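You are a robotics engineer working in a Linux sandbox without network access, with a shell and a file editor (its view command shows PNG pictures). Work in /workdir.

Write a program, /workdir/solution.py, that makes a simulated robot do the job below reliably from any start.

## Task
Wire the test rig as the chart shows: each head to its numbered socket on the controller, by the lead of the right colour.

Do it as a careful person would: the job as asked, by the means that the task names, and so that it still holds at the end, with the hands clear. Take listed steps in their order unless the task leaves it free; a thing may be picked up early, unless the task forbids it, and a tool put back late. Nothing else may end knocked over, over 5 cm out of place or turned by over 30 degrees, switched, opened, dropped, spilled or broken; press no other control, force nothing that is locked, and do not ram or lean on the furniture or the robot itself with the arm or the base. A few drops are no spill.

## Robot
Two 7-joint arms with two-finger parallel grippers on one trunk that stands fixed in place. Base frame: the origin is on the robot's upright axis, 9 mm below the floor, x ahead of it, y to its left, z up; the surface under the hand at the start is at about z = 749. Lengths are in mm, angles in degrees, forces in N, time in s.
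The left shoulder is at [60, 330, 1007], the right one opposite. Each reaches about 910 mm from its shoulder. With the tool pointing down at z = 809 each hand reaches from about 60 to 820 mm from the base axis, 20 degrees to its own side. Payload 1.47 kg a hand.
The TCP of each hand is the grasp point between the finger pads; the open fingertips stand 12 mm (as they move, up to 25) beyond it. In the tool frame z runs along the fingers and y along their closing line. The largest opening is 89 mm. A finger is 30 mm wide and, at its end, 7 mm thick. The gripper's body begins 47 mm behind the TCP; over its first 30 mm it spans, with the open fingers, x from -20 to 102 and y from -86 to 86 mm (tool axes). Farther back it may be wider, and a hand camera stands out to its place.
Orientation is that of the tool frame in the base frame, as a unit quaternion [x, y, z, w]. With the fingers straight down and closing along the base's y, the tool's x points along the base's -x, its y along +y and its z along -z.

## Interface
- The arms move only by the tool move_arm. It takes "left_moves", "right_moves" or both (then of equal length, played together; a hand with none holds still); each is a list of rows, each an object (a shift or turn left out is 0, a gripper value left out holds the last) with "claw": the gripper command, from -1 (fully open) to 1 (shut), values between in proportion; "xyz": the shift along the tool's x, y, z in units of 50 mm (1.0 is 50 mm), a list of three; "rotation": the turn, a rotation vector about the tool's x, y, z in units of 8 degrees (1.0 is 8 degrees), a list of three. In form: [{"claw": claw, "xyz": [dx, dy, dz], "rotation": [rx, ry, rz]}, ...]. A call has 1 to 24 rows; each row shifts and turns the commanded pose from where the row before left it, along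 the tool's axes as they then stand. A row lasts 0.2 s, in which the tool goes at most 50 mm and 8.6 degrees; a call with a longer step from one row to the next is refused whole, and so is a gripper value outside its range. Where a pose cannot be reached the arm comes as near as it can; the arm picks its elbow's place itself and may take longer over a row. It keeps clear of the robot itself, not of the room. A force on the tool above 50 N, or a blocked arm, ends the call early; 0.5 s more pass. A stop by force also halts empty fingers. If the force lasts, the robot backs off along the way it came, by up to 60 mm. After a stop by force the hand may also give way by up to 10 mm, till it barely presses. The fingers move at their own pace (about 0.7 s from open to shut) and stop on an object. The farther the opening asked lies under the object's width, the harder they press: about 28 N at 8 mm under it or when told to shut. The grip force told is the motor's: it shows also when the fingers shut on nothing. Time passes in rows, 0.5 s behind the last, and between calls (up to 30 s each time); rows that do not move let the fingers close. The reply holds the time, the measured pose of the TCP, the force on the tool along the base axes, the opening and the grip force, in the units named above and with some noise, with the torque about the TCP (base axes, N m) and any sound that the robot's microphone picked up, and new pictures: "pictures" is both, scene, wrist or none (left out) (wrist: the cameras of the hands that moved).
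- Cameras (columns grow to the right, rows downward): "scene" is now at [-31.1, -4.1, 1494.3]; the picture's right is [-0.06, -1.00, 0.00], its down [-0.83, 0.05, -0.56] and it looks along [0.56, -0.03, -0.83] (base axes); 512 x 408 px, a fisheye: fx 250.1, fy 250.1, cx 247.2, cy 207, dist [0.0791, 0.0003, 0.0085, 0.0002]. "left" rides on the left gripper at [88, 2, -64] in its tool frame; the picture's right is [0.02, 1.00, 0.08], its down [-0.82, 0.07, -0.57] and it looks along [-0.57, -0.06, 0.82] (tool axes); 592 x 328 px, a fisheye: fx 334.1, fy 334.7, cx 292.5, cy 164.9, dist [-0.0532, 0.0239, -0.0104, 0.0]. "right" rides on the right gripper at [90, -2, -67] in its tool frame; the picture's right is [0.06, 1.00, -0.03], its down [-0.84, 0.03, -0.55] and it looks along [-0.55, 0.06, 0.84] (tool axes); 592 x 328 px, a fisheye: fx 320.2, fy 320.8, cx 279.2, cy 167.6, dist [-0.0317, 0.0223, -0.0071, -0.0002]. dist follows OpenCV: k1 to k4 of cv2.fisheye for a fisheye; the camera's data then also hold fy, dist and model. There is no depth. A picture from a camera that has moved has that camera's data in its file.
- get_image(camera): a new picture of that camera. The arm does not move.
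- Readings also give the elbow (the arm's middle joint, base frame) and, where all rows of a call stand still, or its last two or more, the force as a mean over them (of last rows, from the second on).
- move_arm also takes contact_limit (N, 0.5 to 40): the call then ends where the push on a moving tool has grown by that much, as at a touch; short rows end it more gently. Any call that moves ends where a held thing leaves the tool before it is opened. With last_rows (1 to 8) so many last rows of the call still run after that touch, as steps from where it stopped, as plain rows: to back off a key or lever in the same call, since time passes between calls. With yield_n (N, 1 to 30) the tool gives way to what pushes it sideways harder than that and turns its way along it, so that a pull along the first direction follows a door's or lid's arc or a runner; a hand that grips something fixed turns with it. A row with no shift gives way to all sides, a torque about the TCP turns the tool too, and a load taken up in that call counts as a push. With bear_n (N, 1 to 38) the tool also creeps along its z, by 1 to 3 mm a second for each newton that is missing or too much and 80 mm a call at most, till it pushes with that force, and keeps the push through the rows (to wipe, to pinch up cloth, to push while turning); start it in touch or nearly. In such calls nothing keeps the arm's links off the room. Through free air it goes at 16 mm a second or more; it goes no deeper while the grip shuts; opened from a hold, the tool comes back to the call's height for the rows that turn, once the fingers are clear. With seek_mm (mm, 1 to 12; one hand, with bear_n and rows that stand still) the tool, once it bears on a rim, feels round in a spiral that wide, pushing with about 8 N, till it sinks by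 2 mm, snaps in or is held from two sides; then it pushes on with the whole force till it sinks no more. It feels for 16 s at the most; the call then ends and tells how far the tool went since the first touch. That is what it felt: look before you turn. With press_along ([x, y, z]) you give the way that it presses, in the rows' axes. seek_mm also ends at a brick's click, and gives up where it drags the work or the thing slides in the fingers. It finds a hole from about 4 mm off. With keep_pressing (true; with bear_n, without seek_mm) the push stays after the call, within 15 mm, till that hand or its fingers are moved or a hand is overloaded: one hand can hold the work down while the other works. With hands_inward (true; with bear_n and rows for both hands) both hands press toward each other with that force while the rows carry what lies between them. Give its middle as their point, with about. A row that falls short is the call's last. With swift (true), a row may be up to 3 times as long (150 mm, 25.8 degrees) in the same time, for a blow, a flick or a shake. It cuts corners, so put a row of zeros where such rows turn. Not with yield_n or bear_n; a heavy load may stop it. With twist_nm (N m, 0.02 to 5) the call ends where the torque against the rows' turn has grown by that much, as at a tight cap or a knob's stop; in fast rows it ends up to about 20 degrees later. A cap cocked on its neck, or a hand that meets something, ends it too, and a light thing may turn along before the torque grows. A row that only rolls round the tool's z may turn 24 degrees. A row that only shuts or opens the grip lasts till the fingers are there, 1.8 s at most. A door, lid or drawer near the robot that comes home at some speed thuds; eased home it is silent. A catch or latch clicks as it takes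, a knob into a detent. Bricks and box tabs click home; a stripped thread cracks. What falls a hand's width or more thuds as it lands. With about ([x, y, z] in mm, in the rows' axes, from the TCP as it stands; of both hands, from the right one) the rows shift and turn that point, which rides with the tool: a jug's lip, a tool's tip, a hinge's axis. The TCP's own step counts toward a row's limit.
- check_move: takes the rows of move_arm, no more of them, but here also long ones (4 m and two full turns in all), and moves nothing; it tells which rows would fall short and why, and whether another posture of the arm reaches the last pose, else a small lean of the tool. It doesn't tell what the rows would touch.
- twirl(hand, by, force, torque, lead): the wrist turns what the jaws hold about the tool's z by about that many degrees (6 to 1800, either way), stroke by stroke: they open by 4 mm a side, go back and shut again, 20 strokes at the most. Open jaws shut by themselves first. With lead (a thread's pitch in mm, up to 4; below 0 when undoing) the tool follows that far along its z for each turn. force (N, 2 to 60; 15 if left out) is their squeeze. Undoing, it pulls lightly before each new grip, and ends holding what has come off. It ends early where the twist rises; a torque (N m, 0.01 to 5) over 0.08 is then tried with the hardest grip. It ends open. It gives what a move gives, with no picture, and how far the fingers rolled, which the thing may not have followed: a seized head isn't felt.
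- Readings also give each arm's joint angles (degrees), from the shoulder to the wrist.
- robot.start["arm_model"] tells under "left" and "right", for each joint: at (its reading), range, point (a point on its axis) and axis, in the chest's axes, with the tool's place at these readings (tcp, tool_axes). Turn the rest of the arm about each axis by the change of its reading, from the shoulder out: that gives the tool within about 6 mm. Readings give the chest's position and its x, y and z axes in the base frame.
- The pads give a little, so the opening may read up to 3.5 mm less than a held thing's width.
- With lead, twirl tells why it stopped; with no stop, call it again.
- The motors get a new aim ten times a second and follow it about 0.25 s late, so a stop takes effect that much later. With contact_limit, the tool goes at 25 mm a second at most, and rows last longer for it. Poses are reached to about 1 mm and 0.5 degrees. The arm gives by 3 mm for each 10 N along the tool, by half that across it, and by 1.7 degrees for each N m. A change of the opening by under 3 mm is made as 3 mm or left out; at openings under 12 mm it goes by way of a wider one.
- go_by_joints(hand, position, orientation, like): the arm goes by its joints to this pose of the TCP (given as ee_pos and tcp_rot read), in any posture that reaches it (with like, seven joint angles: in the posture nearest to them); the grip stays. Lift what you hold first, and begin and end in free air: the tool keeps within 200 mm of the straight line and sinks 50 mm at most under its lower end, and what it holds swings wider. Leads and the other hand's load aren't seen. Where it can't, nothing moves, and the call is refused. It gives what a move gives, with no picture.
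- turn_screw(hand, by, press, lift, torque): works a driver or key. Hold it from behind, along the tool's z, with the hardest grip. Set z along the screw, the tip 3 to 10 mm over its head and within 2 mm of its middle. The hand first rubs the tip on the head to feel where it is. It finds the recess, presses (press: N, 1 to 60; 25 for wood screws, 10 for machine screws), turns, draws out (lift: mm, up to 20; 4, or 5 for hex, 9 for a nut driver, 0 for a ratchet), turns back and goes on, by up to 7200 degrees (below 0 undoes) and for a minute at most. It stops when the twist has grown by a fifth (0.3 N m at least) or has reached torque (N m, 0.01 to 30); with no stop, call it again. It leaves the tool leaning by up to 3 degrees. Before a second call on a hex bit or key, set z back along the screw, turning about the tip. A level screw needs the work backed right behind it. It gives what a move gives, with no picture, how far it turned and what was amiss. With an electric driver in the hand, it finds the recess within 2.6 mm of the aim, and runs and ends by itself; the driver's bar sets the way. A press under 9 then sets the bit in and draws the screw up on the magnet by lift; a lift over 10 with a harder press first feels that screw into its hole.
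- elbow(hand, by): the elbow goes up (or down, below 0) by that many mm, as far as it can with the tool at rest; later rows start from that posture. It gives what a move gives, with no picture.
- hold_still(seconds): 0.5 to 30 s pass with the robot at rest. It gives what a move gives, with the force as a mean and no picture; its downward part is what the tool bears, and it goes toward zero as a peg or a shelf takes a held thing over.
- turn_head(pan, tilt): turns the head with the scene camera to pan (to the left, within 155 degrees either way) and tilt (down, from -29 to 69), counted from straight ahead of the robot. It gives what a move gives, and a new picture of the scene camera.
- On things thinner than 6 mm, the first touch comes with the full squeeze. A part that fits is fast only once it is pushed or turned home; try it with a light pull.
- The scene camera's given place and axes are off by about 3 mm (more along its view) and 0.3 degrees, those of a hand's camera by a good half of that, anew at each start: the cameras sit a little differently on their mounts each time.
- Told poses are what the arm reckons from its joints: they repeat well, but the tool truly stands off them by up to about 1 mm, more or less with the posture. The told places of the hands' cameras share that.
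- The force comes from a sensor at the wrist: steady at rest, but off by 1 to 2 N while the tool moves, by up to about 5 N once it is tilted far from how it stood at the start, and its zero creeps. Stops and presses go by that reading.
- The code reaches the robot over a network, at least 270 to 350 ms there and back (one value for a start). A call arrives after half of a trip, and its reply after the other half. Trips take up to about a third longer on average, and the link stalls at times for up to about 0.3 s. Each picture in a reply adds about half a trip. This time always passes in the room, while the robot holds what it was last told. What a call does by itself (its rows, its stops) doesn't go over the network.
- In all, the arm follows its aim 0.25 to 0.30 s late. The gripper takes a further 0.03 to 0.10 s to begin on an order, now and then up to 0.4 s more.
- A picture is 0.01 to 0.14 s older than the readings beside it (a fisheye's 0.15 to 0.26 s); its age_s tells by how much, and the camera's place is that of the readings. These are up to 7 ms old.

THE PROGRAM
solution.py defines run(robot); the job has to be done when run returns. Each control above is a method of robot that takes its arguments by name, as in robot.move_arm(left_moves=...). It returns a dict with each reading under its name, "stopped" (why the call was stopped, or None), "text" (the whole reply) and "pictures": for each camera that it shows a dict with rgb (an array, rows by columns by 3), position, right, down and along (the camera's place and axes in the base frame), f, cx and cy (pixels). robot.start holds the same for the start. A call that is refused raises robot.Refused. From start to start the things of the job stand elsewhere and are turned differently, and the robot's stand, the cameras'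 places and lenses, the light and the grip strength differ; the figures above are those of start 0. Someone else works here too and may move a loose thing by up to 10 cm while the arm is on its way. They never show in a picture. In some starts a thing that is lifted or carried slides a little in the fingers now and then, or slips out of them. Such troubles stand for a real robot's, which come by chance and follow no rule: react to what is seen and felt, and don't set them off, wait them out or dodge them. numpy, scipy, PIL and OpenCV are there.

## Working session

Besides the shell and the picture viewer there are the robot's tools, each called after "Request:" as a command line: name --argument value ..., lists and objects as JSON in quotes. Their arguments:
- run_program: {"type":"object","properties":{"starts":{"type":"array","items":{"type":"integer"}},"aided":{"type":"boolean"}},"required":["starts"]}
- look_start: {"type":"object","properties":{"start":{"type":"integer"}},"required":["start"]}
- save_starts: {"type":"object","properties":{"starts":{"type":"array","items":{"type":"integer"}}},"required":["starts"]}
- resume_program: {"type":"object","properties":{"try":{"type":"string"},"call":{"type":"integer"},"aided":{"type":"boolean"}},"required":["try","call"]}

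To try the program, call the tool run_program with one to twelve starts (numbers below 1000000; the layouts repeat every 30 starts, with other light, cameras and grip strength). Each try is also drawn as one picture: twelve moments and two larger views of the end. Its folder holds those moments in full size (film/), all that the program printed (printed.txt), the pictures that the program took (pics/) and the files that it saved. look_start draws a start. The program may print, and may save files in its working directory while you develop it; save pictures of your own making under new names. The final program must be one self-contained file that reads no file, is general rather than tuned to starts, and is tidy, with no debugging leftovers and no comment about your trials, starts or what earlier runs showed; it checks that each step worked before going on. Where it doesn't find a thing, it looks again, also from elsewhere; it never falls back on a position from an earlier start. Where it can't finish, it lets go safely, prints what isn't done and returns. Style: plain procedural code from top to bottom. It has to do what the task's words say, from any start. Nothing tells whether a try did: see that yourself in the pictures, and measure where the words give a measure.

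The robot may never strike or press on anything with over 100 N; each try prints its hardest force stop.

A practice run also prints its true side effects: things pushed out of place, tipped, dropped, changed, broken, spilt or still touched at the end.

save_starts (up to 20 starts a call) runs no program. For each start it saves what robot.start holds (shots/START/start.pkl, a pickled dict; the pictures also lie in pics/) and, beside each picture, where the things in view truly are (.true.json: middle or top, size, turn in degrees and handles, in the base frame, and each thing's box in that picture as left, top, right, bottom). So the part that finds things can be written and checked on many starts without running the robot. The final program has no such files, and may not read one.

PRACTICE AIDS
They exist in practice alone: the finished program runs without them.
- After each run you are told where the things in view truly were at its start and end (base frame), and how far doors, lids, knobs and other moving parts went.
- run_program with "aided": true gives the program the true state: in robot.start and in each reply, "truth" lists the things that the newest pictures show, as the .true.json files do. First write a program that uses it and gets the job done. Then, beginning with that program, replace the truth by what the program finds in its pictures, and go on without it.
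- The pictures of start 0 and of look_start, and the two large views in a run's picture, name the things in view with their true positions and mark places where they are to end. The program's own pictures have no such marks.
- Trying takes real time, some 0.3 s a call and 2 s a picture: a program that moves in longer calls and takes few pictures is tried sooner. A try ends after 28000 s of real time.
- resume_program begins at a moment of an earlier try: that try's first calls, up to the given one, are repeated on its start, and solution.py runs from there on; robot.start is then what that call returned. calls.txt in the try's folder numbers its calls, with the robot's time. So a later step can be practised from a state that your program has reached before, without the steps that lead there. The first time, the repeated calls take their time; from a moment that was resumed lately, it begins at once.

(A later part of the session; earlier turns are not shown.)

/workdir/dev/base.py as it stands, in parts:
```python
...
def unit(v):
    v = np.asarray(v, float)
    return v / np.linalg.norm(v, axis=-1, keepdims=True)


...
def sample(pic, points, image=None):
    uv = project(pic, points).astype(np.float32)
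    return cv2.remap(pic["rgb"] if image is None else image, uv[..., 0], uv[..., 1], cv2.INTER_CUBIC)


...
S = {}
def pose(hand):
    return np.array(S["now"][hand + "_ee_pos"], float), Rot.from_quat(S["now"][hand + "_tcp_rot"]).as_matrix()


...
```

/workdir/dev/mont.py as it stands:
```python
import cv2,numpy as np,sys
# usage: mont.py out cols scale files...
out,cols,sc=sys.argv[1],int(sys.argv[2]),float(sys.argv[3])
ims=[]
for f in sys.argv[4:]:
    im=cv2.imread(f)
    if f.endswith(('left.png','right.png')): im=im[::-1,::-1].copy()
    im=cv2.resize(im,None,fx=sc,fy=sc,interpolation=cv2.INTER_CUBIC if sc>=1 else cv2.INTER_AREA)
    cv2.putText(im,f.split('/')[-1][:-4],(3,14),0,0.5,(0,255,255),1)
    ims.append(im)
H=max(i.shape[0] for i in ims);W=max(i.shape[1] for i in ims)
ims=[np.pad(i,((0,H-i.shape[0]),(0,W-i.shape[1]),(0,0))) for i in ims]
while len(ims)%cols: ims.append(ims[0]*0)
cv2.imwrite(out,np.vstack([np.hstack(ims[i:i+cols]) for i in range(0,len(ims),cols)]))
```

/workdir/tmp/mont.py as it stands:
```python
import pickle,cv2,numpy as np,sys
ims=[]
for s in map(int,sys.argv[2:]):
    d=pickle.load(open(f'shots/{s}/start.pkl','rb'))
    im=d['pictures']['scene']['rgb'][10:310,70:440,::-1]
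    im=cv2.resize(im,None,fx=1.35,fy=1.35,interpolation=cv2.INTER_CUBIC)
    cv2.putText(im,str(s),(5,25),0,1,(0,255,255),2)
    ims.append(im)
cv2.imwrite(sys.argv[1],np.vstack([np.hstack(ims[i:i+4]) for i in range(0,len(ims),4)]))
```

Request:
run_program --starts '[0,2,3,5,8,10,13,15,16,18,26,27]' --aided true

```text
start 0: the program ran to its end; ended at 19 s after 6 calls; force stops 0; side effects: none; picture: runs/007_start0/film.png
truly, at the start (base frame, mm): blue lead middle [502.0, -119.0, 752.0]; blue plug middle [575.0, 196.0, 756.0], turned 166.0 degrees; blue plug middle [387.0, -391.0, 756.0], turned -70.0 degrees; red lead middle [408.0, 73.0, 752.0]; red plug middle [379.0, 374.0, 756.0], turned -132.0 degrees; red plug middle [335.0, -227.0, 756.0], turned 169.0 degrees; green lead middle [520.0, -33.0, 753.0]; green plug middle [574.0, 269.0, 756.0], turned 159.0 degrees; green plug middle [552.0, -353.0, 756.0], turned 0.0 degrees; yellow lead middle [494.0, -15.0, 753.0]; yellow plug middle [493.0, 271.0, 756.0], turned -62.0 degrees; yellow plug middle [526.0, -327.0, 756.0], turned -33.0 degrees; white lead middle [342.0, -52.0, 753.0]; white plug middle [330.0, 262.0, 756.0], turned -161.0 degrees; white plug middle [354.0, -370.0, 756.0], turned 3.0 degrees
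truly, at the end (base frame, mm): blue lead middle [502.0, -119.0, 752.0]; blue plug middle [575.0, 196.0, 756.0], turned 166.0 degrees; blue plug middle [387.0, -391.0, 756.0], turned -70.0 degrees; red lead middle [408.0, 73.0, 752.0]; red plug middle [379.0, 374.0, 756.0], turned -132.0 degrees; red plug middle [335.0, -227.0, 756.0], turned 169.0 degrees; green lead middle [520.0, -33.0, 753.0]; green plug middle [574.0, 269.0, 756.0], turned 159.0 degrees; green plug middle [552.0, -353.0, 756.0], turned 0.0 degrees; yellow lead middle [494.0, -15.0, 753.0]; yellow plug middle [493.0, 271.0, 756.0], turned -62.0 degrees; yellow plug middle [526.0, -327.0, 756.0], turned -33.0 degrees; white lead middle [342.0, -52.0, 753.0]; white plug middle [330.0, 262.0, 756.0], turned -161.0 degrees; white plug middle [354.0, -370.0, 756.0], turned 3.0 degrees

start 2: the program ran to its end; ended at 8 s after 3 calls; force stops 0; side effects: none; picture: runs/007_start2/film.png
truly, at the start (base frame, mm): blue lead middle [337.0, -36.0, 748.0]; blue plug middle [407.0, 260.0, 751.0], turned -11.0 degrees; blue plug middle [301.0, -335.0, 751.0], turned 152.0 degrees; red lead middle [294.0, 10.0, 747.0]; red plug middle [227.0, 319.0, 751.0], turned 22.0 degrees; red plug middle [279.0, -294.0, 751.0], turned -46.0 degrees; green lead middle [482.0, -42.0, 748.0]; green plug middle [447.0, 267.0, 751.0], turned -139.0 degrees; green plug middle [513.0, -347.0, 751.0], turned -38.0 degrees; yellow lead middle [377.0, -14.0, 748.0]; yellow plug middle [333.0, 281.0, 751.0], turned -13.0 degrees; yellow plug middle [478.0, -303.0, 751.0], turned -137.0 degrees; white lead middle [391.0, 25.0, 749.0]; white plug middle [370.0, 354.0, 751.0], turned -177.0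 degrees; white plug middle [400.0, -304.0, 751.0], turned 2.0 degrees
truly, at the end (base frame, mm): blue lead middle [337.0, -36.0, 748.0]; blue plug middle [407.0, 260.0, 751.0], turned -11.0 degrees; blue plug middle [301.0, -335.0, 751.0], turned 152.0 degrees; red lead middle [294.0, 10.0, 747.0]; red plug middle [227.0, 319.0, 751.0], turned 22.0 degrees; red plug middle [279.0, -294.0, 751.0], turned -46.0 degrees; green lead middle [482.0, -42.0, 748.0]; green plug middle [447.0, 267.0, 751.0], turned -139.0 degrees; green plug middle [513.0, -347.0, 751.0], turned -38.0 degrees; yellow lead middle [377.0, -14.0, 748.0]; yellow plug middle [333.0, 281.0, 751.0], turned -13.0 degrees; yellow plug middle [478.0, -303.0, 751.0], turned -137.0 degrees; white lead middle [391.0, 25.0, 749.0]; white plug middle [370.0, 354.0, 751.0], turned -177.0 degrees; white plug middle [400.0, -304.0, 751.0], turned 2.0 degrees

start 3: the program ran to its end; ended at 8 s after 3 calls; force stops 0; side effects: none; picture: runs/007_start3/film.png
truly, at the start (base frame, mm): blue lead middle [629.0, -32.0, 742.0]; blue plug middle [600.0, 270.0, 746.0], turned -109.0 degrees; blue plug middle [703.0, -311.0, 745.0], turned 60.0 degrees; red lead middle [422.0, 123.0, 741.0]; red plug middle [398.0, 433.0, 745.0], turned -161.0 degrees; red plug middle [458.0, -194.0, 745.0], turned -172.0 degrees; green lead middle [586.0, 15.0, 742.0]; green plug middle [586.0, 320.0, 745.0], turned 153.0 degrees; green plug middle [630.0, -298.0, 745.0], turned 18.0 degrees; yellow lead middle [525.0, 193.0, 744.0]; yellow plug middle [560.0, 494.0, 745.0], turned -60.0 degrees; yellow plug middle [488.0, -122.0, 745.0], turned -178.0 degrees; white lead middle [579.0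, 45.0, 743.0]; white plug middle [507.0, 341.0, 745.0], turned -179.0 degrees; white plug middle [579.0, -260.0, 745.0], turned 7.0 degrees
truly, at the end (base frame, mm): blue lead middle [629.0, -32.0, 742.0]; blue plug middle [600.0, 270.0, 746.0], turned -109.0 degrees; blue plug middle [703.0, -311.0, 745.0], turned 60.0 degrees; red lead middle [422.0, 123.0, 741.0]; red plug middle [398.0, 433.0, 745.0], turned -161.0 degrees; red plug middle [458.0, -194.0, 745.0], turned -172.0 degrees; green lead middle [586.0, 15.0, 742.0]; green plug middle [586.0, 320.0, 745.0], turned 153.0 degrees; green plug middle [630.0, -298.0, 745.0], turned 18.0 degrees; yellow lead middle [525.0, 193.0, 744.0]; yellow plug middle [560.0, 494.0, 745.0], turned -60.0 degrees; yellow plug middle [488.0, -122.0, 745.0], turned -178.0 degrees; white lead middle [579.0, 45.0, 743.0]; white plug middle [507.0, 341.0, 745.0], turned -179.0 degrees; white plug middle [579.0, -260.0, 745.0], turned 7.0 degrees

start 5: the program ran to its end; ended at 8 s after 3 calls; force stops 0; side effects: none; picture: runs/007_start5/film.png
truly, at the start (base frame, mm): blue lead middle [424.0, 133.0, 734.0]; blue plug middle [337.0, 445.0, 738.0], turned 13.0 degrees; blue plug middle [414.0, -184.0, 738.0], turned -24.0 degrees; red lead middle [248.0, 160.0, 734.0]; red plug middle [265.0, 470.0, 737.0], turned -24.0 degrees; red plug middle [277.0, -127.0, 738.0], turned -112.0 degrees; green lead middle [498.0, 43.0, 734.0]; green plug middle [494.0, 364.0, 737.0], turned -178.0 degrees; green plug middle [531.0, -233.0, 738.0], turned 61.0 degrees; yellow lead middle [338.0, 35.0, 734.0]; yellow plug middle [300.0, 355.0, 737.0], turned 3.0 degrees; yellow plug middle [373.0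, -267.0, 737.0], turned -133.0 degrees; white lead middle [446.0, 241.0, 734.0]; white plug middle [391.0, 555.0, 737.0], turned -7.0 degrees; white plug middle [502.0, -77.0, 737.0], turned -161.0 degrees; thumb nut middle [343.0, 758.0, 737.0], turned -54.0 degrees
truly, at the end (base frame, mm): blue lead middle [424.0, 133.0, 734.0]; blue plug middle [337.0, 445.0, 738.0], turned 13.0 degrees; blue plug middle [414.0, -184.0, 738.0], turned -24.0 degrees; red lead middle [248.0, 160.0, 734.0]; red plug middle [265.0, 470.0, 737.0], turned -24.0 degrees; red plug middle [277.0, -127.0, 738.0], turned -112.0 degrees; green lead middle [498.0, 43.0, 734.0]; green plug middle [494.0, 364.0, 737.0], turned -178.0 degrees; green plug middle [531.0, -233.0, 738.0], turned 61.0 degrees; yellow lead middle [338.0, 35.0, 734.0]; yellow plug middle [300.0, 355.0, 737.0], turned 3.0 degrees; yellow plug middle [373.0, -267.0, 737.0], turned -133.0 degrees; white lead middle [446.0, 241.0, 734.0]; white plug middle [391.0, 555.0, 737.0], turned -7.0 degrees; white plug middle [502.0, -77.0, 737.0], turned -161.0 degrees

start 8: the program ran to its end; ended at 7 s after 3 calls; force stops 0; side effects: none; picture: runs/007_start8/film.png
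truly, at the start (base frame, mm): blue lead middle [548.0, -41.0, 738.0]; blue plug middle [478.0, 254.0, 740.0], turned -13.0 degrees; blue plug middle [603.0, -354.0, 739.0], turned -22.0 degrees; red lead middle [390.0, 17.0, 736.0]; red plug middle [398.0, 326.0, 739.0], turned -36.0 degrees; red plug middle [409.0, -302.0, 740.0], turned 4.0 degrees; green lead middle [528.0, 128.0, 738.0]; green plug middle [522.0, 457.0, 739.0], turned 0.0 degrees; green plug middle [582.0, -193.0, 740.0], turned -144.0 degrees; yellow lead middle [369.0, 24.0, 736.0]; yellow plug middle [459.0, 310.0, 739.0], turned 158.0 degrees; yellow plug middle [370.0, -277.0, 739.0], turned -149.0 degrees; white lead middle [532.0, 56.0, 737.0]; white plug middle [559.0, 347.0, 739.0], turned -140.0 degrees; white plug middle [478.0, -240.0, 740.0], turned -78.0 degrees
truly, at the end (base frame, mm): blue lead middle [548.0, -41.0, 738.0]; blue plug middle [478.0, 254.0, 740.0], turned -13.0 degrees; blue plug middle [603.0, -354.0, 739.0], turned -22.0 degrees; red lead middle [390.0, 17.0, 736.0]; red plug middle [398.0, 326.0, 739.0], turned -36.0 degrees; red plug middle [409.0, -302.0, 740.0], turned 4.0 degrees; green lead middle [528.0, 128.0, 738.0]; green plug middle [522.0, 457.0, 739.0], turned 0.0 degrees; green plug middle [582.0, -193.0, 740.0], turned -144.0 degrees; yellow lead middle [369.0, 24.0, 736.0]; yellow plug middle [459.0, 310.0, 739.0], turned 158.0 degrees; yellow plug middle [370.0, -277.0, 739.0], turned -149.0 degrees; white lead middle [532.0, 56.0, 737.0]; white plug middle [559.0, 347.0, 739.0], turned -140.0 degrees; white plug middle [478.0, -240.0, 740.0], turned -78.0 degrees

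start 10: the program ran to its end; ended at 8 s after 3 calls; force stops 0; side effects: none; picture: runs/007_start10/film.png
truly, at the start (base frame, mm): blue lead middle [603.0, 25.0, 742.0]; blue plug middle [605.0, 319.0, 743.0], turned -126.0 degrees; blue plug middle [582.0, -280.0, 743.0], turned -35.0 degrees; red lead middle [404.0, 159.0, 739.0]; red plug middle [353.0, 469.0, 743.0], turned -169.0 degrees; red plug middle [383.0, -150.0, 743.0], turned -178.0 degrees; green lead middle [569.0, 97.0, 739.0]; green plug middle [587.0, 401.0, 743.0], turned 174.0 degrees; green plug middle [601.0, -216.0, 743.0], turned -4.0 degrees; yellow lead middle [470.0, 252.0, 740.0]; yellow plug middle [496.0, 543.0, 743.0], turned 29.0 degrees; yellow plug middle [461.0, -53.0, 744.0], turned -143.0 degrees; white lead middle [494.0, 162.0, 739.0]; white plug middle [453.0, 478.0, 743.0], turned -140.0 degrees; white plug middle [498.0, -165.0, 743.0], turned -10.0 degrees
truly, at the end (base frame, mm): blue lead middle [603.0, 25.0, 742.0]; blue plug middle [605.0, 319.0, 743.0], turned -126.0 degrees; blue plug middle [582.0, -280.0, 743.0], turned -35.0 degrees; red lead middle [404.0, 159.0, 739.0]; red plug middle [353.0, 469.0, 743.0], turned -169.0 degrees; red plug middle [383.0, -150.0, 743.0], turned -178.0 degrees; green lead middle [569.0, 97.0, 739.0]; green plug middle [587.0, 401.0, 743.0], turned 174.0 degrees; green plug middle [601.0, -216.0, 743.0], turned -4.0 degrees; yellow lead middle [470.0, 252.0, 740.0]; yellow plug middle [496.0, 543.0, 743.0], turned 29.0 degrees; yellow plug middle [461.0, -53.0, 744.0], turned -143.0 degrees; white lead middle [494.0, 162.0, 739.0]; white plug middle [453.0, 478.0, 743.0], turned -140.0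 degrees; white plug middle [498.0, -165.0, 743.0], turned -10.0 degrees

start 13: the program ran to its end; ended at 8 s after 3 calls; force stops 0; side effects: none; picture: runs/007_start13/film.png
truly, at the start (base frame, mm): blue lead middle [567.0, 47.0, 752.0]; blue plug middle [579.0, 339.0, 756.0], turned -24.0 degrees; blue plug middle [537.0, -243.0, 756.0], turned -159.0 degrees; red lead middle [375.0, 98.0, 751.0]; red plug middle [404.0, 407.0, 756.0], turned -7.0 degrees; red plug middle [387.0, -198.0, 756.0], turned -160.0 degrees; green lead middle [615.0, 24.0, 752.0]; green plug middle [664.0, 338.0, 756.0], turned 175.0 degrees; green plug middle [588.0, -293.0, 756.0], turned -23.0 degrees; yellow lead middle [495.0, 162.0, 752.0]; yellow plug middle [568.0, 464.0, 756.0], turned -167.0 degrees; yellow plug middle [484.0, -151.0, 756.0], turned -7.0 degrees; white lead middle [478.0, 116.0, 754.0]; white plug middle [511.0, 402.0, 756.0], turned -117.0 degrees; white plug middle [429.0, -202.0, 756.0], turned -15.0 degrees
truly, at the end (base frame, mm): blue lead middle [567.0, 47.0, 752.0]; blue plug middle [579.0, 339.0, 756.0], turned -24.0 degrees; blue plug middle [537.0, -243.0, 756.0], turned -159.0 degrees; red lead middle [375.0, 98.0, 751.0]; red plug middle [404.0, 407.0, 756.0], turned -7.0 degrees; red plug middle [387.0, -198.0, 756.0], turned -160.0 degrees; green lead middle [615.0, 24.0, 752.0]; green plug middle [664.0, 338.0, 756.0], turned 175.0 degrees; green plug middle [588.0, -293.0, 756.0], turned -23.0 degrees; yellow lead middle [495.0, 162.0, 752.0]; yellow plug middle [568.0, 464.0, 756.0], turned -167.0 degrees; yellow plug middle [484.0, -151.0, 756.0], turned -7.0 degrees; white lead middle [478.0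, 116.0, 754.0]; white plug middle [511.0, 402.0, 756.0], turned -117.0 degrees; white plug middle [429.0, -202.0, 756.0], turned -15.0 degrees

start 15: the program ran to its end; ended at 8 s after 3 calls; force stops 0; side effects: none; picture: runs/007_start15/film.png
truly, at the start (base frame, mm): blue lead middle [377.0, 78.0, 743.0]; blue plug middle [409.0, 393.0, 745.0], turned 177.0 degrees; blue plug middle [383.0, -209.0, 745.0], turned 18.0 degrees; red lead middle [300.0, 190.0, 741.0]; red plug middle [279.0, 489.0, 745.0], turned -26.0 degrees; red plug middle [298.0, -100.0, 745.0], turned -153.0 degrees; green lead middle [459.0, 127.0, 741.0]; green plug middle [458.0, 407.0, 745.0], turned -140.0 degrees; green plug middle [552.0, -149.0, 745.0], turned 14.0 degrees; yellow lead middle [393.0, 162.0, 743.0]; yellow plug middle [348.0, 459.0, 745.0], turned -129.0 degrees; yellow plug middle [472.0, -149.0, 745.0], turned -170.0 degrees; white lead middle [405.0, 211.0, 742.0]; white plug middle [399.0, 540.0, 745.0], turned 1.0 degrees; white plug middle [408.0, -117.0, 745.0], turned 179.0 degrees
truly, at the end (base frame, mm): blue lead middle [377.0, 78.0, 743.0]; blue plug middle [409.0, 393.0, 745.0], turned 177.0 degrees; blue plug middle [383.0, -209.0, 745.0], turned 18.0 degrees; red lead middle [300.0, 190.0, 741.0]; red plug middle [279.0, 489.0, 745.0], turned -26.0 degrees; red plug middle [298.0, -100.0, 745.0], turned -153.0 degrees; green lead middle [459.0, 127.0, 741.0]; green plug middle [458.0, 407.0, 745.0], turned -140.0 degrees; green plug middle [552.0, -149.0, 745.0], turned 14.0 degrees; yellow lead middle [393.0, 162.0, 743.0]; yellow plug middle [348.0, 459.0, 745.0], turned -129.0 degrees; yellow plug middle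 [472.0, -149.0, 745.0], turned -170.0 degrees; white lead middle [405.0, 211.0, 742.0]; white plug middle [399.0, 540.0, 745.0], turned 1.0 degrees; white plug middle [408.0, -117.0, 745.0], turned 179.0 degrees

start 16: the program ran to its end; ended at 8 s after 3 calls; force stops 0; side effects: none; picture: runs/007_start16/film.png
truly, at the start (base frame, mm): blue lead middle [606.0, -14.0, 747.0]; blue plug middle [655.0, 305.0, 751.0], turned 169.0 degrees; blue plug middle [610.0, -335.0, 751.0], turned 11.0 degrees; red lead middle [444.0, 10.0, 744.0]; red plug middle [464.0, 306.0, 751.0], turned -12.0 degrees; red plug middle [473.0, -290.0, 751.0], turned 160.0 degrees; green lead middle [675.0, 169.0, 747.0]; green plug middle [703.0, 486.0, 751.0], turned 169.0 degrees; green plug middle [663.0, -145.0, 751.0], turned 12.0 degrees; yellow lead middle [526.0, 1.0, 748.0]; yellow plug middle [497.0, 279.0, 752.0], turned 178.0 degrees; yellow plug middle [579.0, -276.0, 751.0], turned 175.0 degrees; white lead middle [567.0, 163.0, 748.0]; white plug middle [559.0, 475.0, 751.0], turned -170.0 degrees; white plug middle [541.0, -134.0, 751.0], turned 5.0 degrees
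truly, at the end (base frame, mm): blue lead middle [606.0, -14.0, 747.0]; blue plug middle [655.0, 305.0, 751.0], turned 169.0 degrees; blue plug middle [610.0, -335.0, 751.0], turned 11.0 degrees; red lead middle [444.0, 10.0, 744.0]; red plug middle [464.0, 306.0, 751.0], turned -12.0 degrees; red plug middle [473.0, -290.0, 751.0], turned 160.0 degrees; green lead middle [675.0, 169.0, 747.0]; green plug middle [703.0, 486.0, 751.0], turned 169.0 degrees; green plug middle [663.0, -145.0, 751.0], turned 12.0 degrees; yellow lead middle [526.0, 1.0, 748.0]; yellow plug middle [497.0, 279.0, 752.0], turned 178.0 degrees; yellow plug middle [579.0, -276.0, 751.0], turned 175.0 degrees; white lead middle [567.0, 163.0, 748.0]; white plug middle [559.0, 475.0, 751.0], turned -170.0 degrees; white plug middle [541.0, -134.0, 751.0], turned 5.0 degrees

start 18: the program ran to its end; ended at 7 s after 3 calls; force stops 0; side effects: none; picture: runs/007_start18/film.png
truly, at the start (base frame, mm): blue lead middle [475.0, -20.0, 737.0]; blue plug middle [458.0, 278.0, 741.0], turned -153.0 degrees; blue plug middle [459.0, -333.0, 741.0], turned 172.0 degrees; red lead middle [374.0, 6.0, 737.0]; red plug middle [357.0, 335.0, 741.0], turned 3.0 degrees; red plug middle [383.0, -323.0, 741.0], turned -175.0 degrees; green lead middle [462.0, 57.0, 738.0]; green plug middle [419.0, 383.0, 741.0], turned -173.0 degrees; green plug middle [501.0, -269.0, 741.0], turned 5.0 degrees; yellow lead middle [311.0, 29.0, 738.0]; yellow plug middle [303.0, 328.0, 741.0], turned -142.0 degrees; yellow plug middle [303.0, -267.0, 741.0], turned -34.0 degrees; white lead middle [436.0, 185.0, 782.0]; white plug middle [331.0, 423.0, 741.0], turned -177.0 degrees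; white plug middle [594.0, 153.0, 764.0], turned 157.0 degrees
truly, at the end (base frame, mm): blue lead middle [475.0, -20.0, 737.0]; blue plug middle [458.0, 278.0, 741.0], turned -153.0 degrees; blue plug middle [459.0, -333.0, 741.0], turned 172.0 degrees; red lead middle [374.0, 6.0, 737.0]; red plug middle [357.0, 335.0, 741.0], turned 3.0 degrees; red plug middle [383.0, -323.0, 741.0], turned -175.0 degrees; green lead middle [462.0, 57.0, 738.0]; green plug middle [419.0, 383.0, 741.0], turned -173.0 degrees; green plug middle [501.0, -269.0, 741.0], turned 5.0 degrees; yellow lead middle [311.0, 29.0, 738.0]; yellow plug middle [303.0, 328.0, 741.0], turned -142.0 degrees; yellow plug middle [303.0, -267.0, 741.0], turned -34.0 degrees; white lead middle [436.0, 185.0, 782.0]; white plug middle [331.0, 423.0, 741.0], turned -177.0 degrees; white plug middle [594.0, 153.0, 764.0], turned 157.0 degrees

start 26: the program ran to its end; ended at 8 s after 3 calls; force stops 0; side effects: none; picture: runs/007_start26/film.png
truly, at the start (base frame, mm): blue lead middle [490.0, 135.0, 742.0]; blue plug middle [451.0, 442.0, 745.0], turned -18.0 degrees; blue plug middle [550.0, -160.0, 745.0], turned -137.0 degrees; red lead middle [381.0, 319.0, 742.0]; red plug middle [311.0, 608.0, 745.0], turned -131.0 degrees; red plug middle [415.0, 33.0, 745.0], turned -4.0 degrees; green lead middle [447.0, 147.0, 744.0]; green plug middle [499.0, 438.0, 745.0], turned 166.0 degrees; green plug middle [439.0, -150.0, 745.0], turned -34.0 degrees; yellow lead middle [342.0, 124.0, 741.0]; yellow plug middle [291.0, 423.0, 745.0], turned -123.0 degrees; yellow plug middle [357.0, -195.0, 745.0], turned 179.0 degrees; white lead middle [414.0, 276.0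, 743.0]; white plug middle [391.0, 568.0, 745.0], turned 171.0 degrees; white plug middle [480.0, -27.0, 745.0], turned 10.0 degrees
truly, at the end (base frame, mm): blue lead middle [490.0, 135.0, 742.0]; blue plug middle [451.0, 442.0, 745.0], turned -18.0 degrees; blue plug middle [550.0, -160.0, 745.0], turned -137.0 degrees; red lead middle [381.0, 319.0, 742.0]; red plug middle [311.0, 608.0, 745.0], turned -131.0 degrees; red plug middle [415.0, 33.0, 745.0], turned -4.0 degrees; green lead middle [447.0, 147.0, 744.0]; green plug middle [499.0, 438.0, 745.0], turned 166.0 degrees; green plug middle [439.0, -150.0, 745.0], turned -34.0 degrees; yellow lead middle [342.0, 124.0, 741.0]; yellow plug middle [291.0, 423.0, 745.0], turned -123.0 degrees; yellow plug middle [357.0, -195.0, 745.0], turned 179.0 degrees; white lead middle [414.0, 276.0, 743.0]; white plug middle [391.0, 568.0, 745.0], turned 171.0 degrees; white plug middle [480.0, -27.0, 745.0], turned 10.0 degrees

start 27: the program ran to its end; ended at 8 s after 3 calls; force stops 0; side effects: none; picture: runs/007_start27/film.png
truly, at the start (base frame, mm): blue lead middle [466.0, -90.0, 737.0]; blue plug middle [399.0, 209.0, 740.0], turned -157.0 degrees; blue plug middle [498.0, -369.0, 740.0], turned -58.0 degrees; red lead middle [307.0, -84.0, 736.0]; red plug middle [298.0, 234.0, 740.0], turned -164.0 degrees; red plug middle [270.0, -375.0, 740.0], turned -123.0 degrees; green lead middle [442.0, 86.0, 738.0]; green plug middle [509.0, 398.0, 740.0], turned 163.0 degrees; green plug middle [418.0, -231.0, 740.0], turned -162.0 degrees; yellow lead middle [365.0, -36.0, 736.0]; yellow plug middle [371.0, 277.0, 740.0], turned -9.0 degrees; yellow plug middle [305.0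, -323.0, 740.0], turned 162.0 degrees; white lead middle [440.0, -14.0, 736.0]; white plug middle [437.0, 315.0, 740.0], turned -179.0 degrees; white plug middle [445.0, -343.0, 740.0], turned 1.0 degrees
truly, at the end (base frame, mm): blue lead middle [466.0, -90.0, 737.0]; blue plug middle [399.0, 209.0, 740.0], turned -157.0 degrees; blue plug middle [498.0, -369.0, 740.0], turned -58.0 degrees; red lead middle [307.0, -84.0, 736.0]; red plug middle [298.0, 234.0, 740.0], turned -164.0 degrees; red plug middle [270.0, -375.0, 740.0], turned -123.0 degrees; green lead middle [442.0, 86.0, 738.0]; green plug middle [509.0, 398.0, 740.0], turned 163.0 degrees; green plug middle [418.0, -231.0, 740.0], turned -162.0 degrees; yellow lead middle [365.0, -36.0, 736.0]; yellow plug middle [371.0, 277.0, 740.0], turned -9.0 degrees; yellow plug middle [305.0, -323.0, 740.0], turned 162.0 degrees; white lead middle [440.0, -14.0, 736.0]; white plug middle [437.0, 315.0, 740.0], turned -179.0 degrees; white plug middle [445.0, -343.0, 740.0], turned 1.0 degrees
```

```bash
cd /workdir; ls runs
```

```text
002_start1
004_start0
005_start0
006_start0
007_start0
007_start10
007_start13
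007_start15
007_start16
007_start18
007_start2
007_start26
007_start27
007_start3
007_start5
007_start8
```

```bash
cd /workdir; cat > dev/viz.py <<'E'
import numpy as np, cv2, pickle
from base import sample, unit
def rect(p,o,u,v,w,h,s,grid=20,gamma=.7):
    a=(np.arange(int(w*s))+.5)/s-w/2;b=(np.arange(int(h*s))+.5)/s-h/2
    P=np.array(o)+a[None,:,None]*unit(u)+b[:,None,None]*unit(v)
    im=sample(p,P)[...,::-1].copy()
    im=(255*(im/255.)**gamma).astype(np.uint8)
    if grid:
      for x in np.arange(-(w//2//grid)*grid,w/2,grid):
        X=int((x+w/2)*s);cv2.line(im,(X,0),(X,6),(0,255,255));cv2.putText(im,str(int(x)),(X-10,18),0,.35,(0,255,255))
        for y in np.arange(-(h//2//grid)*grid,h/2,grid): cv2.circle(im,(X,int((y+h/2)*s)),1,(0,0,255),-1)
      for y in np.arange(-(h//2//grid)*grid,h/2,grid):
        Y=int((y+h/2)*s);cv2.line(im,(0,Y),(6,Y),(0,255,255));cv2.putText(im,str(int(y)),(8,Y+4),0,.35,(0,255,255))
    return im
def tile(ims,cols,out='/workdir/tmp/a.png'):
    H=max(i.shape[0] for i in ims);W=max(i.shape[1] for i in ims)
    ims=[np.pad(i if i.ndim==3 else np.dstack([i]*3),((0,H-i.shape[0]),(0,W-i.shape[1]),(0,0))) for i in ims]
    while len(ims)%cols: ims.append(ims[0]*0)
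    cv2.imwrite(out,np.vstack([np.hstack(ims[i:i+cols]) for i in range(0,len(ims),cols)]))
def load(f): return pickle.load(open(f,'rb'))
E
cat > tmp/t.py <<'E'
import sys; sys.path.insert(0,'dev')
from base import *; from viz import *
ims=[]
for g,ax in (('g1',1),('g2',0),('g3',1)):
    r=load(f'runs/007_start0/{g}.pkl'); S['now']=r; p,R=pose('right'); pic=r['pictures']['left']
    print(R.T@(pic['position']-p))
    ims.append(rect(pic,p-R[:,2]*60+(R[:,0]*40 if ax==0 else 0),R[:,ax],R[:,2],200,200,2.6))
tile(ims,3)
E
python3 tmp/t.py
```

```text
[ 333.9017777   116.76130249 -142.71072522]
[  38.00503252 -352.47295743 -144.19893128]
[-352.57267168  -38.96774572 -143.85060297]
```

View /workdir/tmp/a.png

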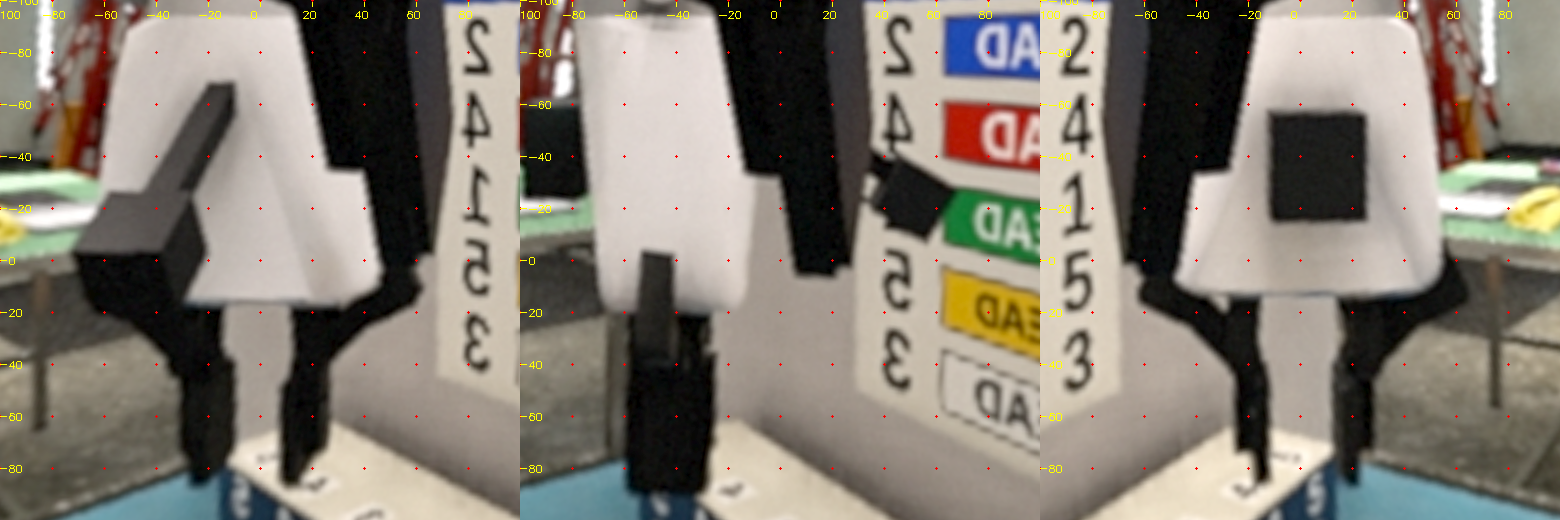

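```bash
cd /workdir
cat > tmp/t.py <<'E'
import sys; sys.path.insert(0,'dev')
from base import *; from viz import *
ims=[]
for s in (5,10,13,15,18,27):
    r=load(f'runs/007_start{s}/s1.pkl'); z=np.median([t['centre'][2] for t in r['truth'] if 'plug' in t['name']])
    ims.append(rect(r['pictures']['left'],[450,300,z],[0,-1,0],[-1,0,0],700,500,.7,0,1))
    ims.append(rect(r['pictures']['right'],[450,-150,z],[0,-1,0],[-1,0,0],700,500,.7,0,1))
tile(ims,4)
E
python3 tmp/t.py
```

```text
(no output)
```

View /workdir/tmp/a.png

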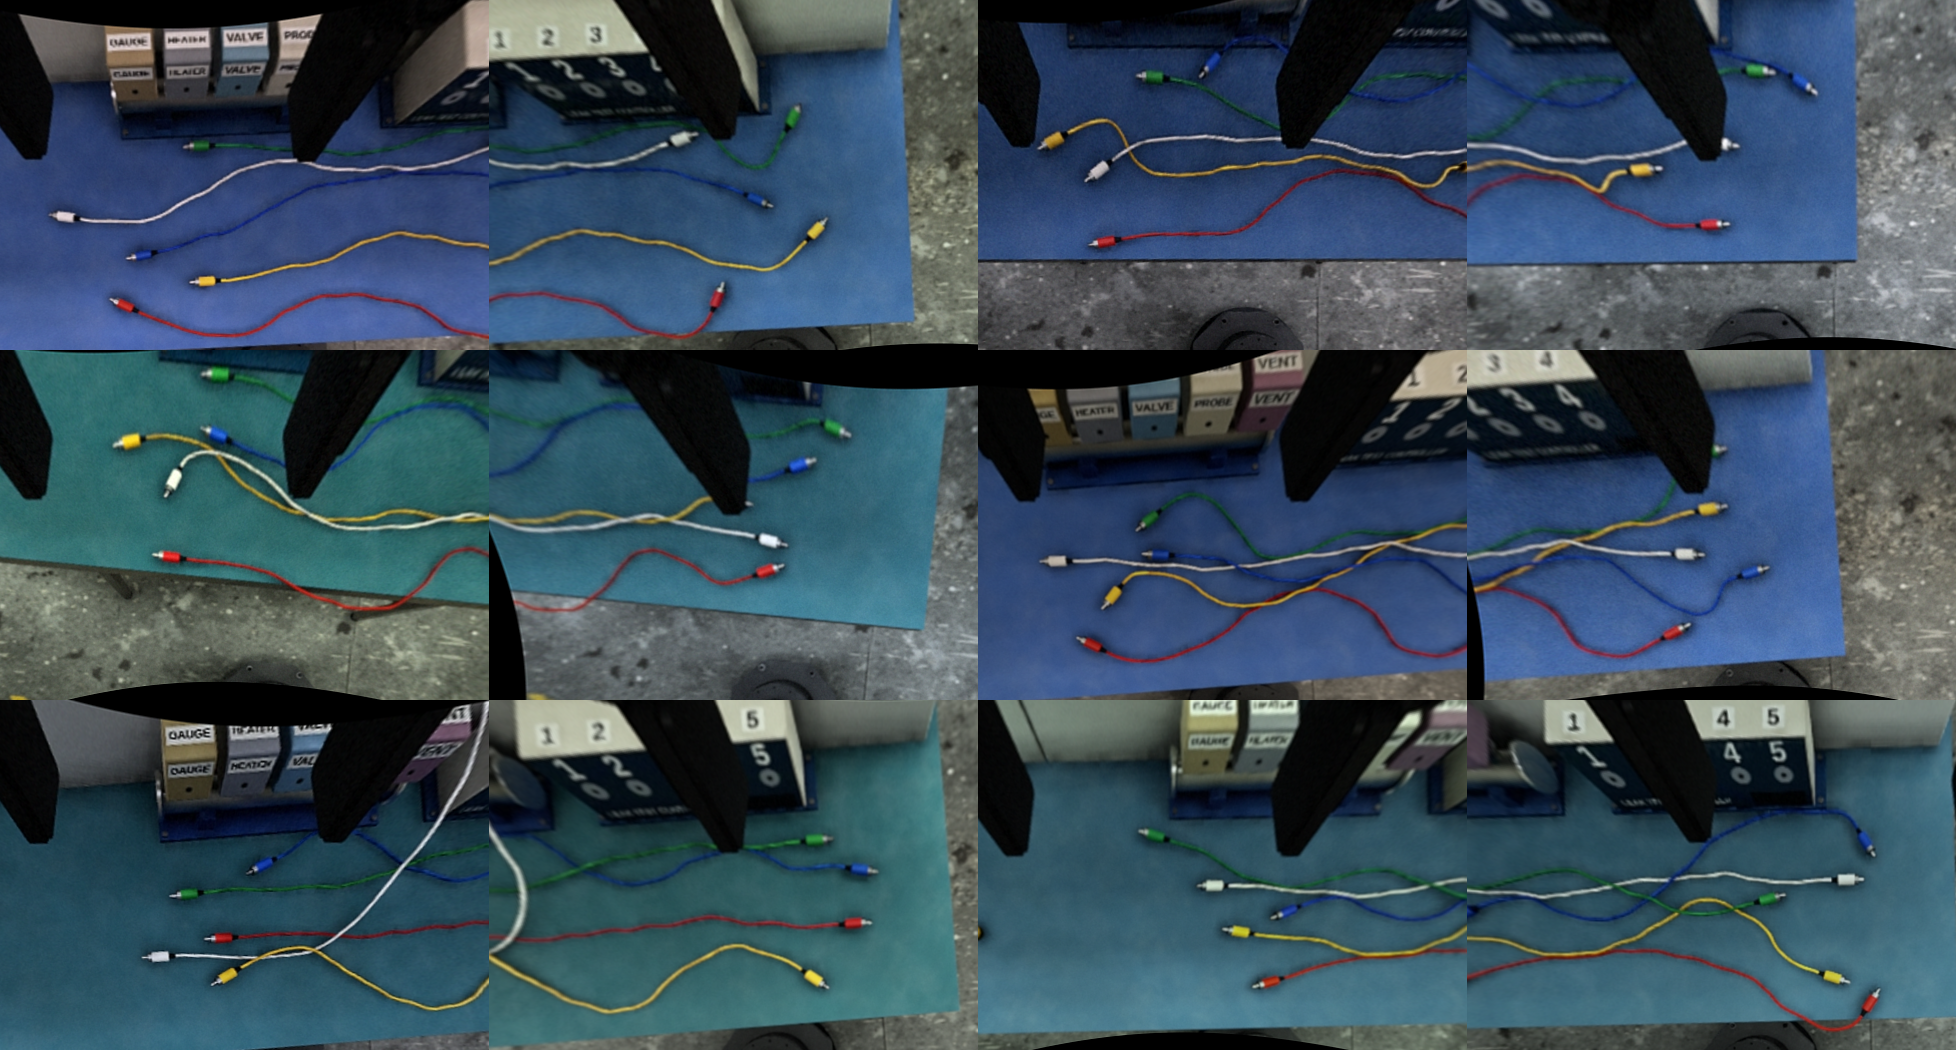

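```bash
cd /workdir; cat > tmp/t.py <<'E'
import sys; sys.path.insert(0,'dev')
from base import *; from viz import *
ims=[]
for s in (0,3,5,15,16,18):
    r=load(f'runs/007_start{s}/s2.pkl')
    ims.append(rect(r['pictures']['scene'],[650,50,847],[0,-1,0],[-1,0,0],1100,600,.5,100,1))
    r=load(f'runs/007_start{s}/s3.pkl')
    for c in ('left','right'): ims.append(cv2.resize(r['pictures'][c]['rgb'][::-1,::-1,::-1],(550,300),interpolation=cv2.INTER_AREA))
tile(ims,3)
E
python3 tmp/t.py
```

```text
(no output)
```

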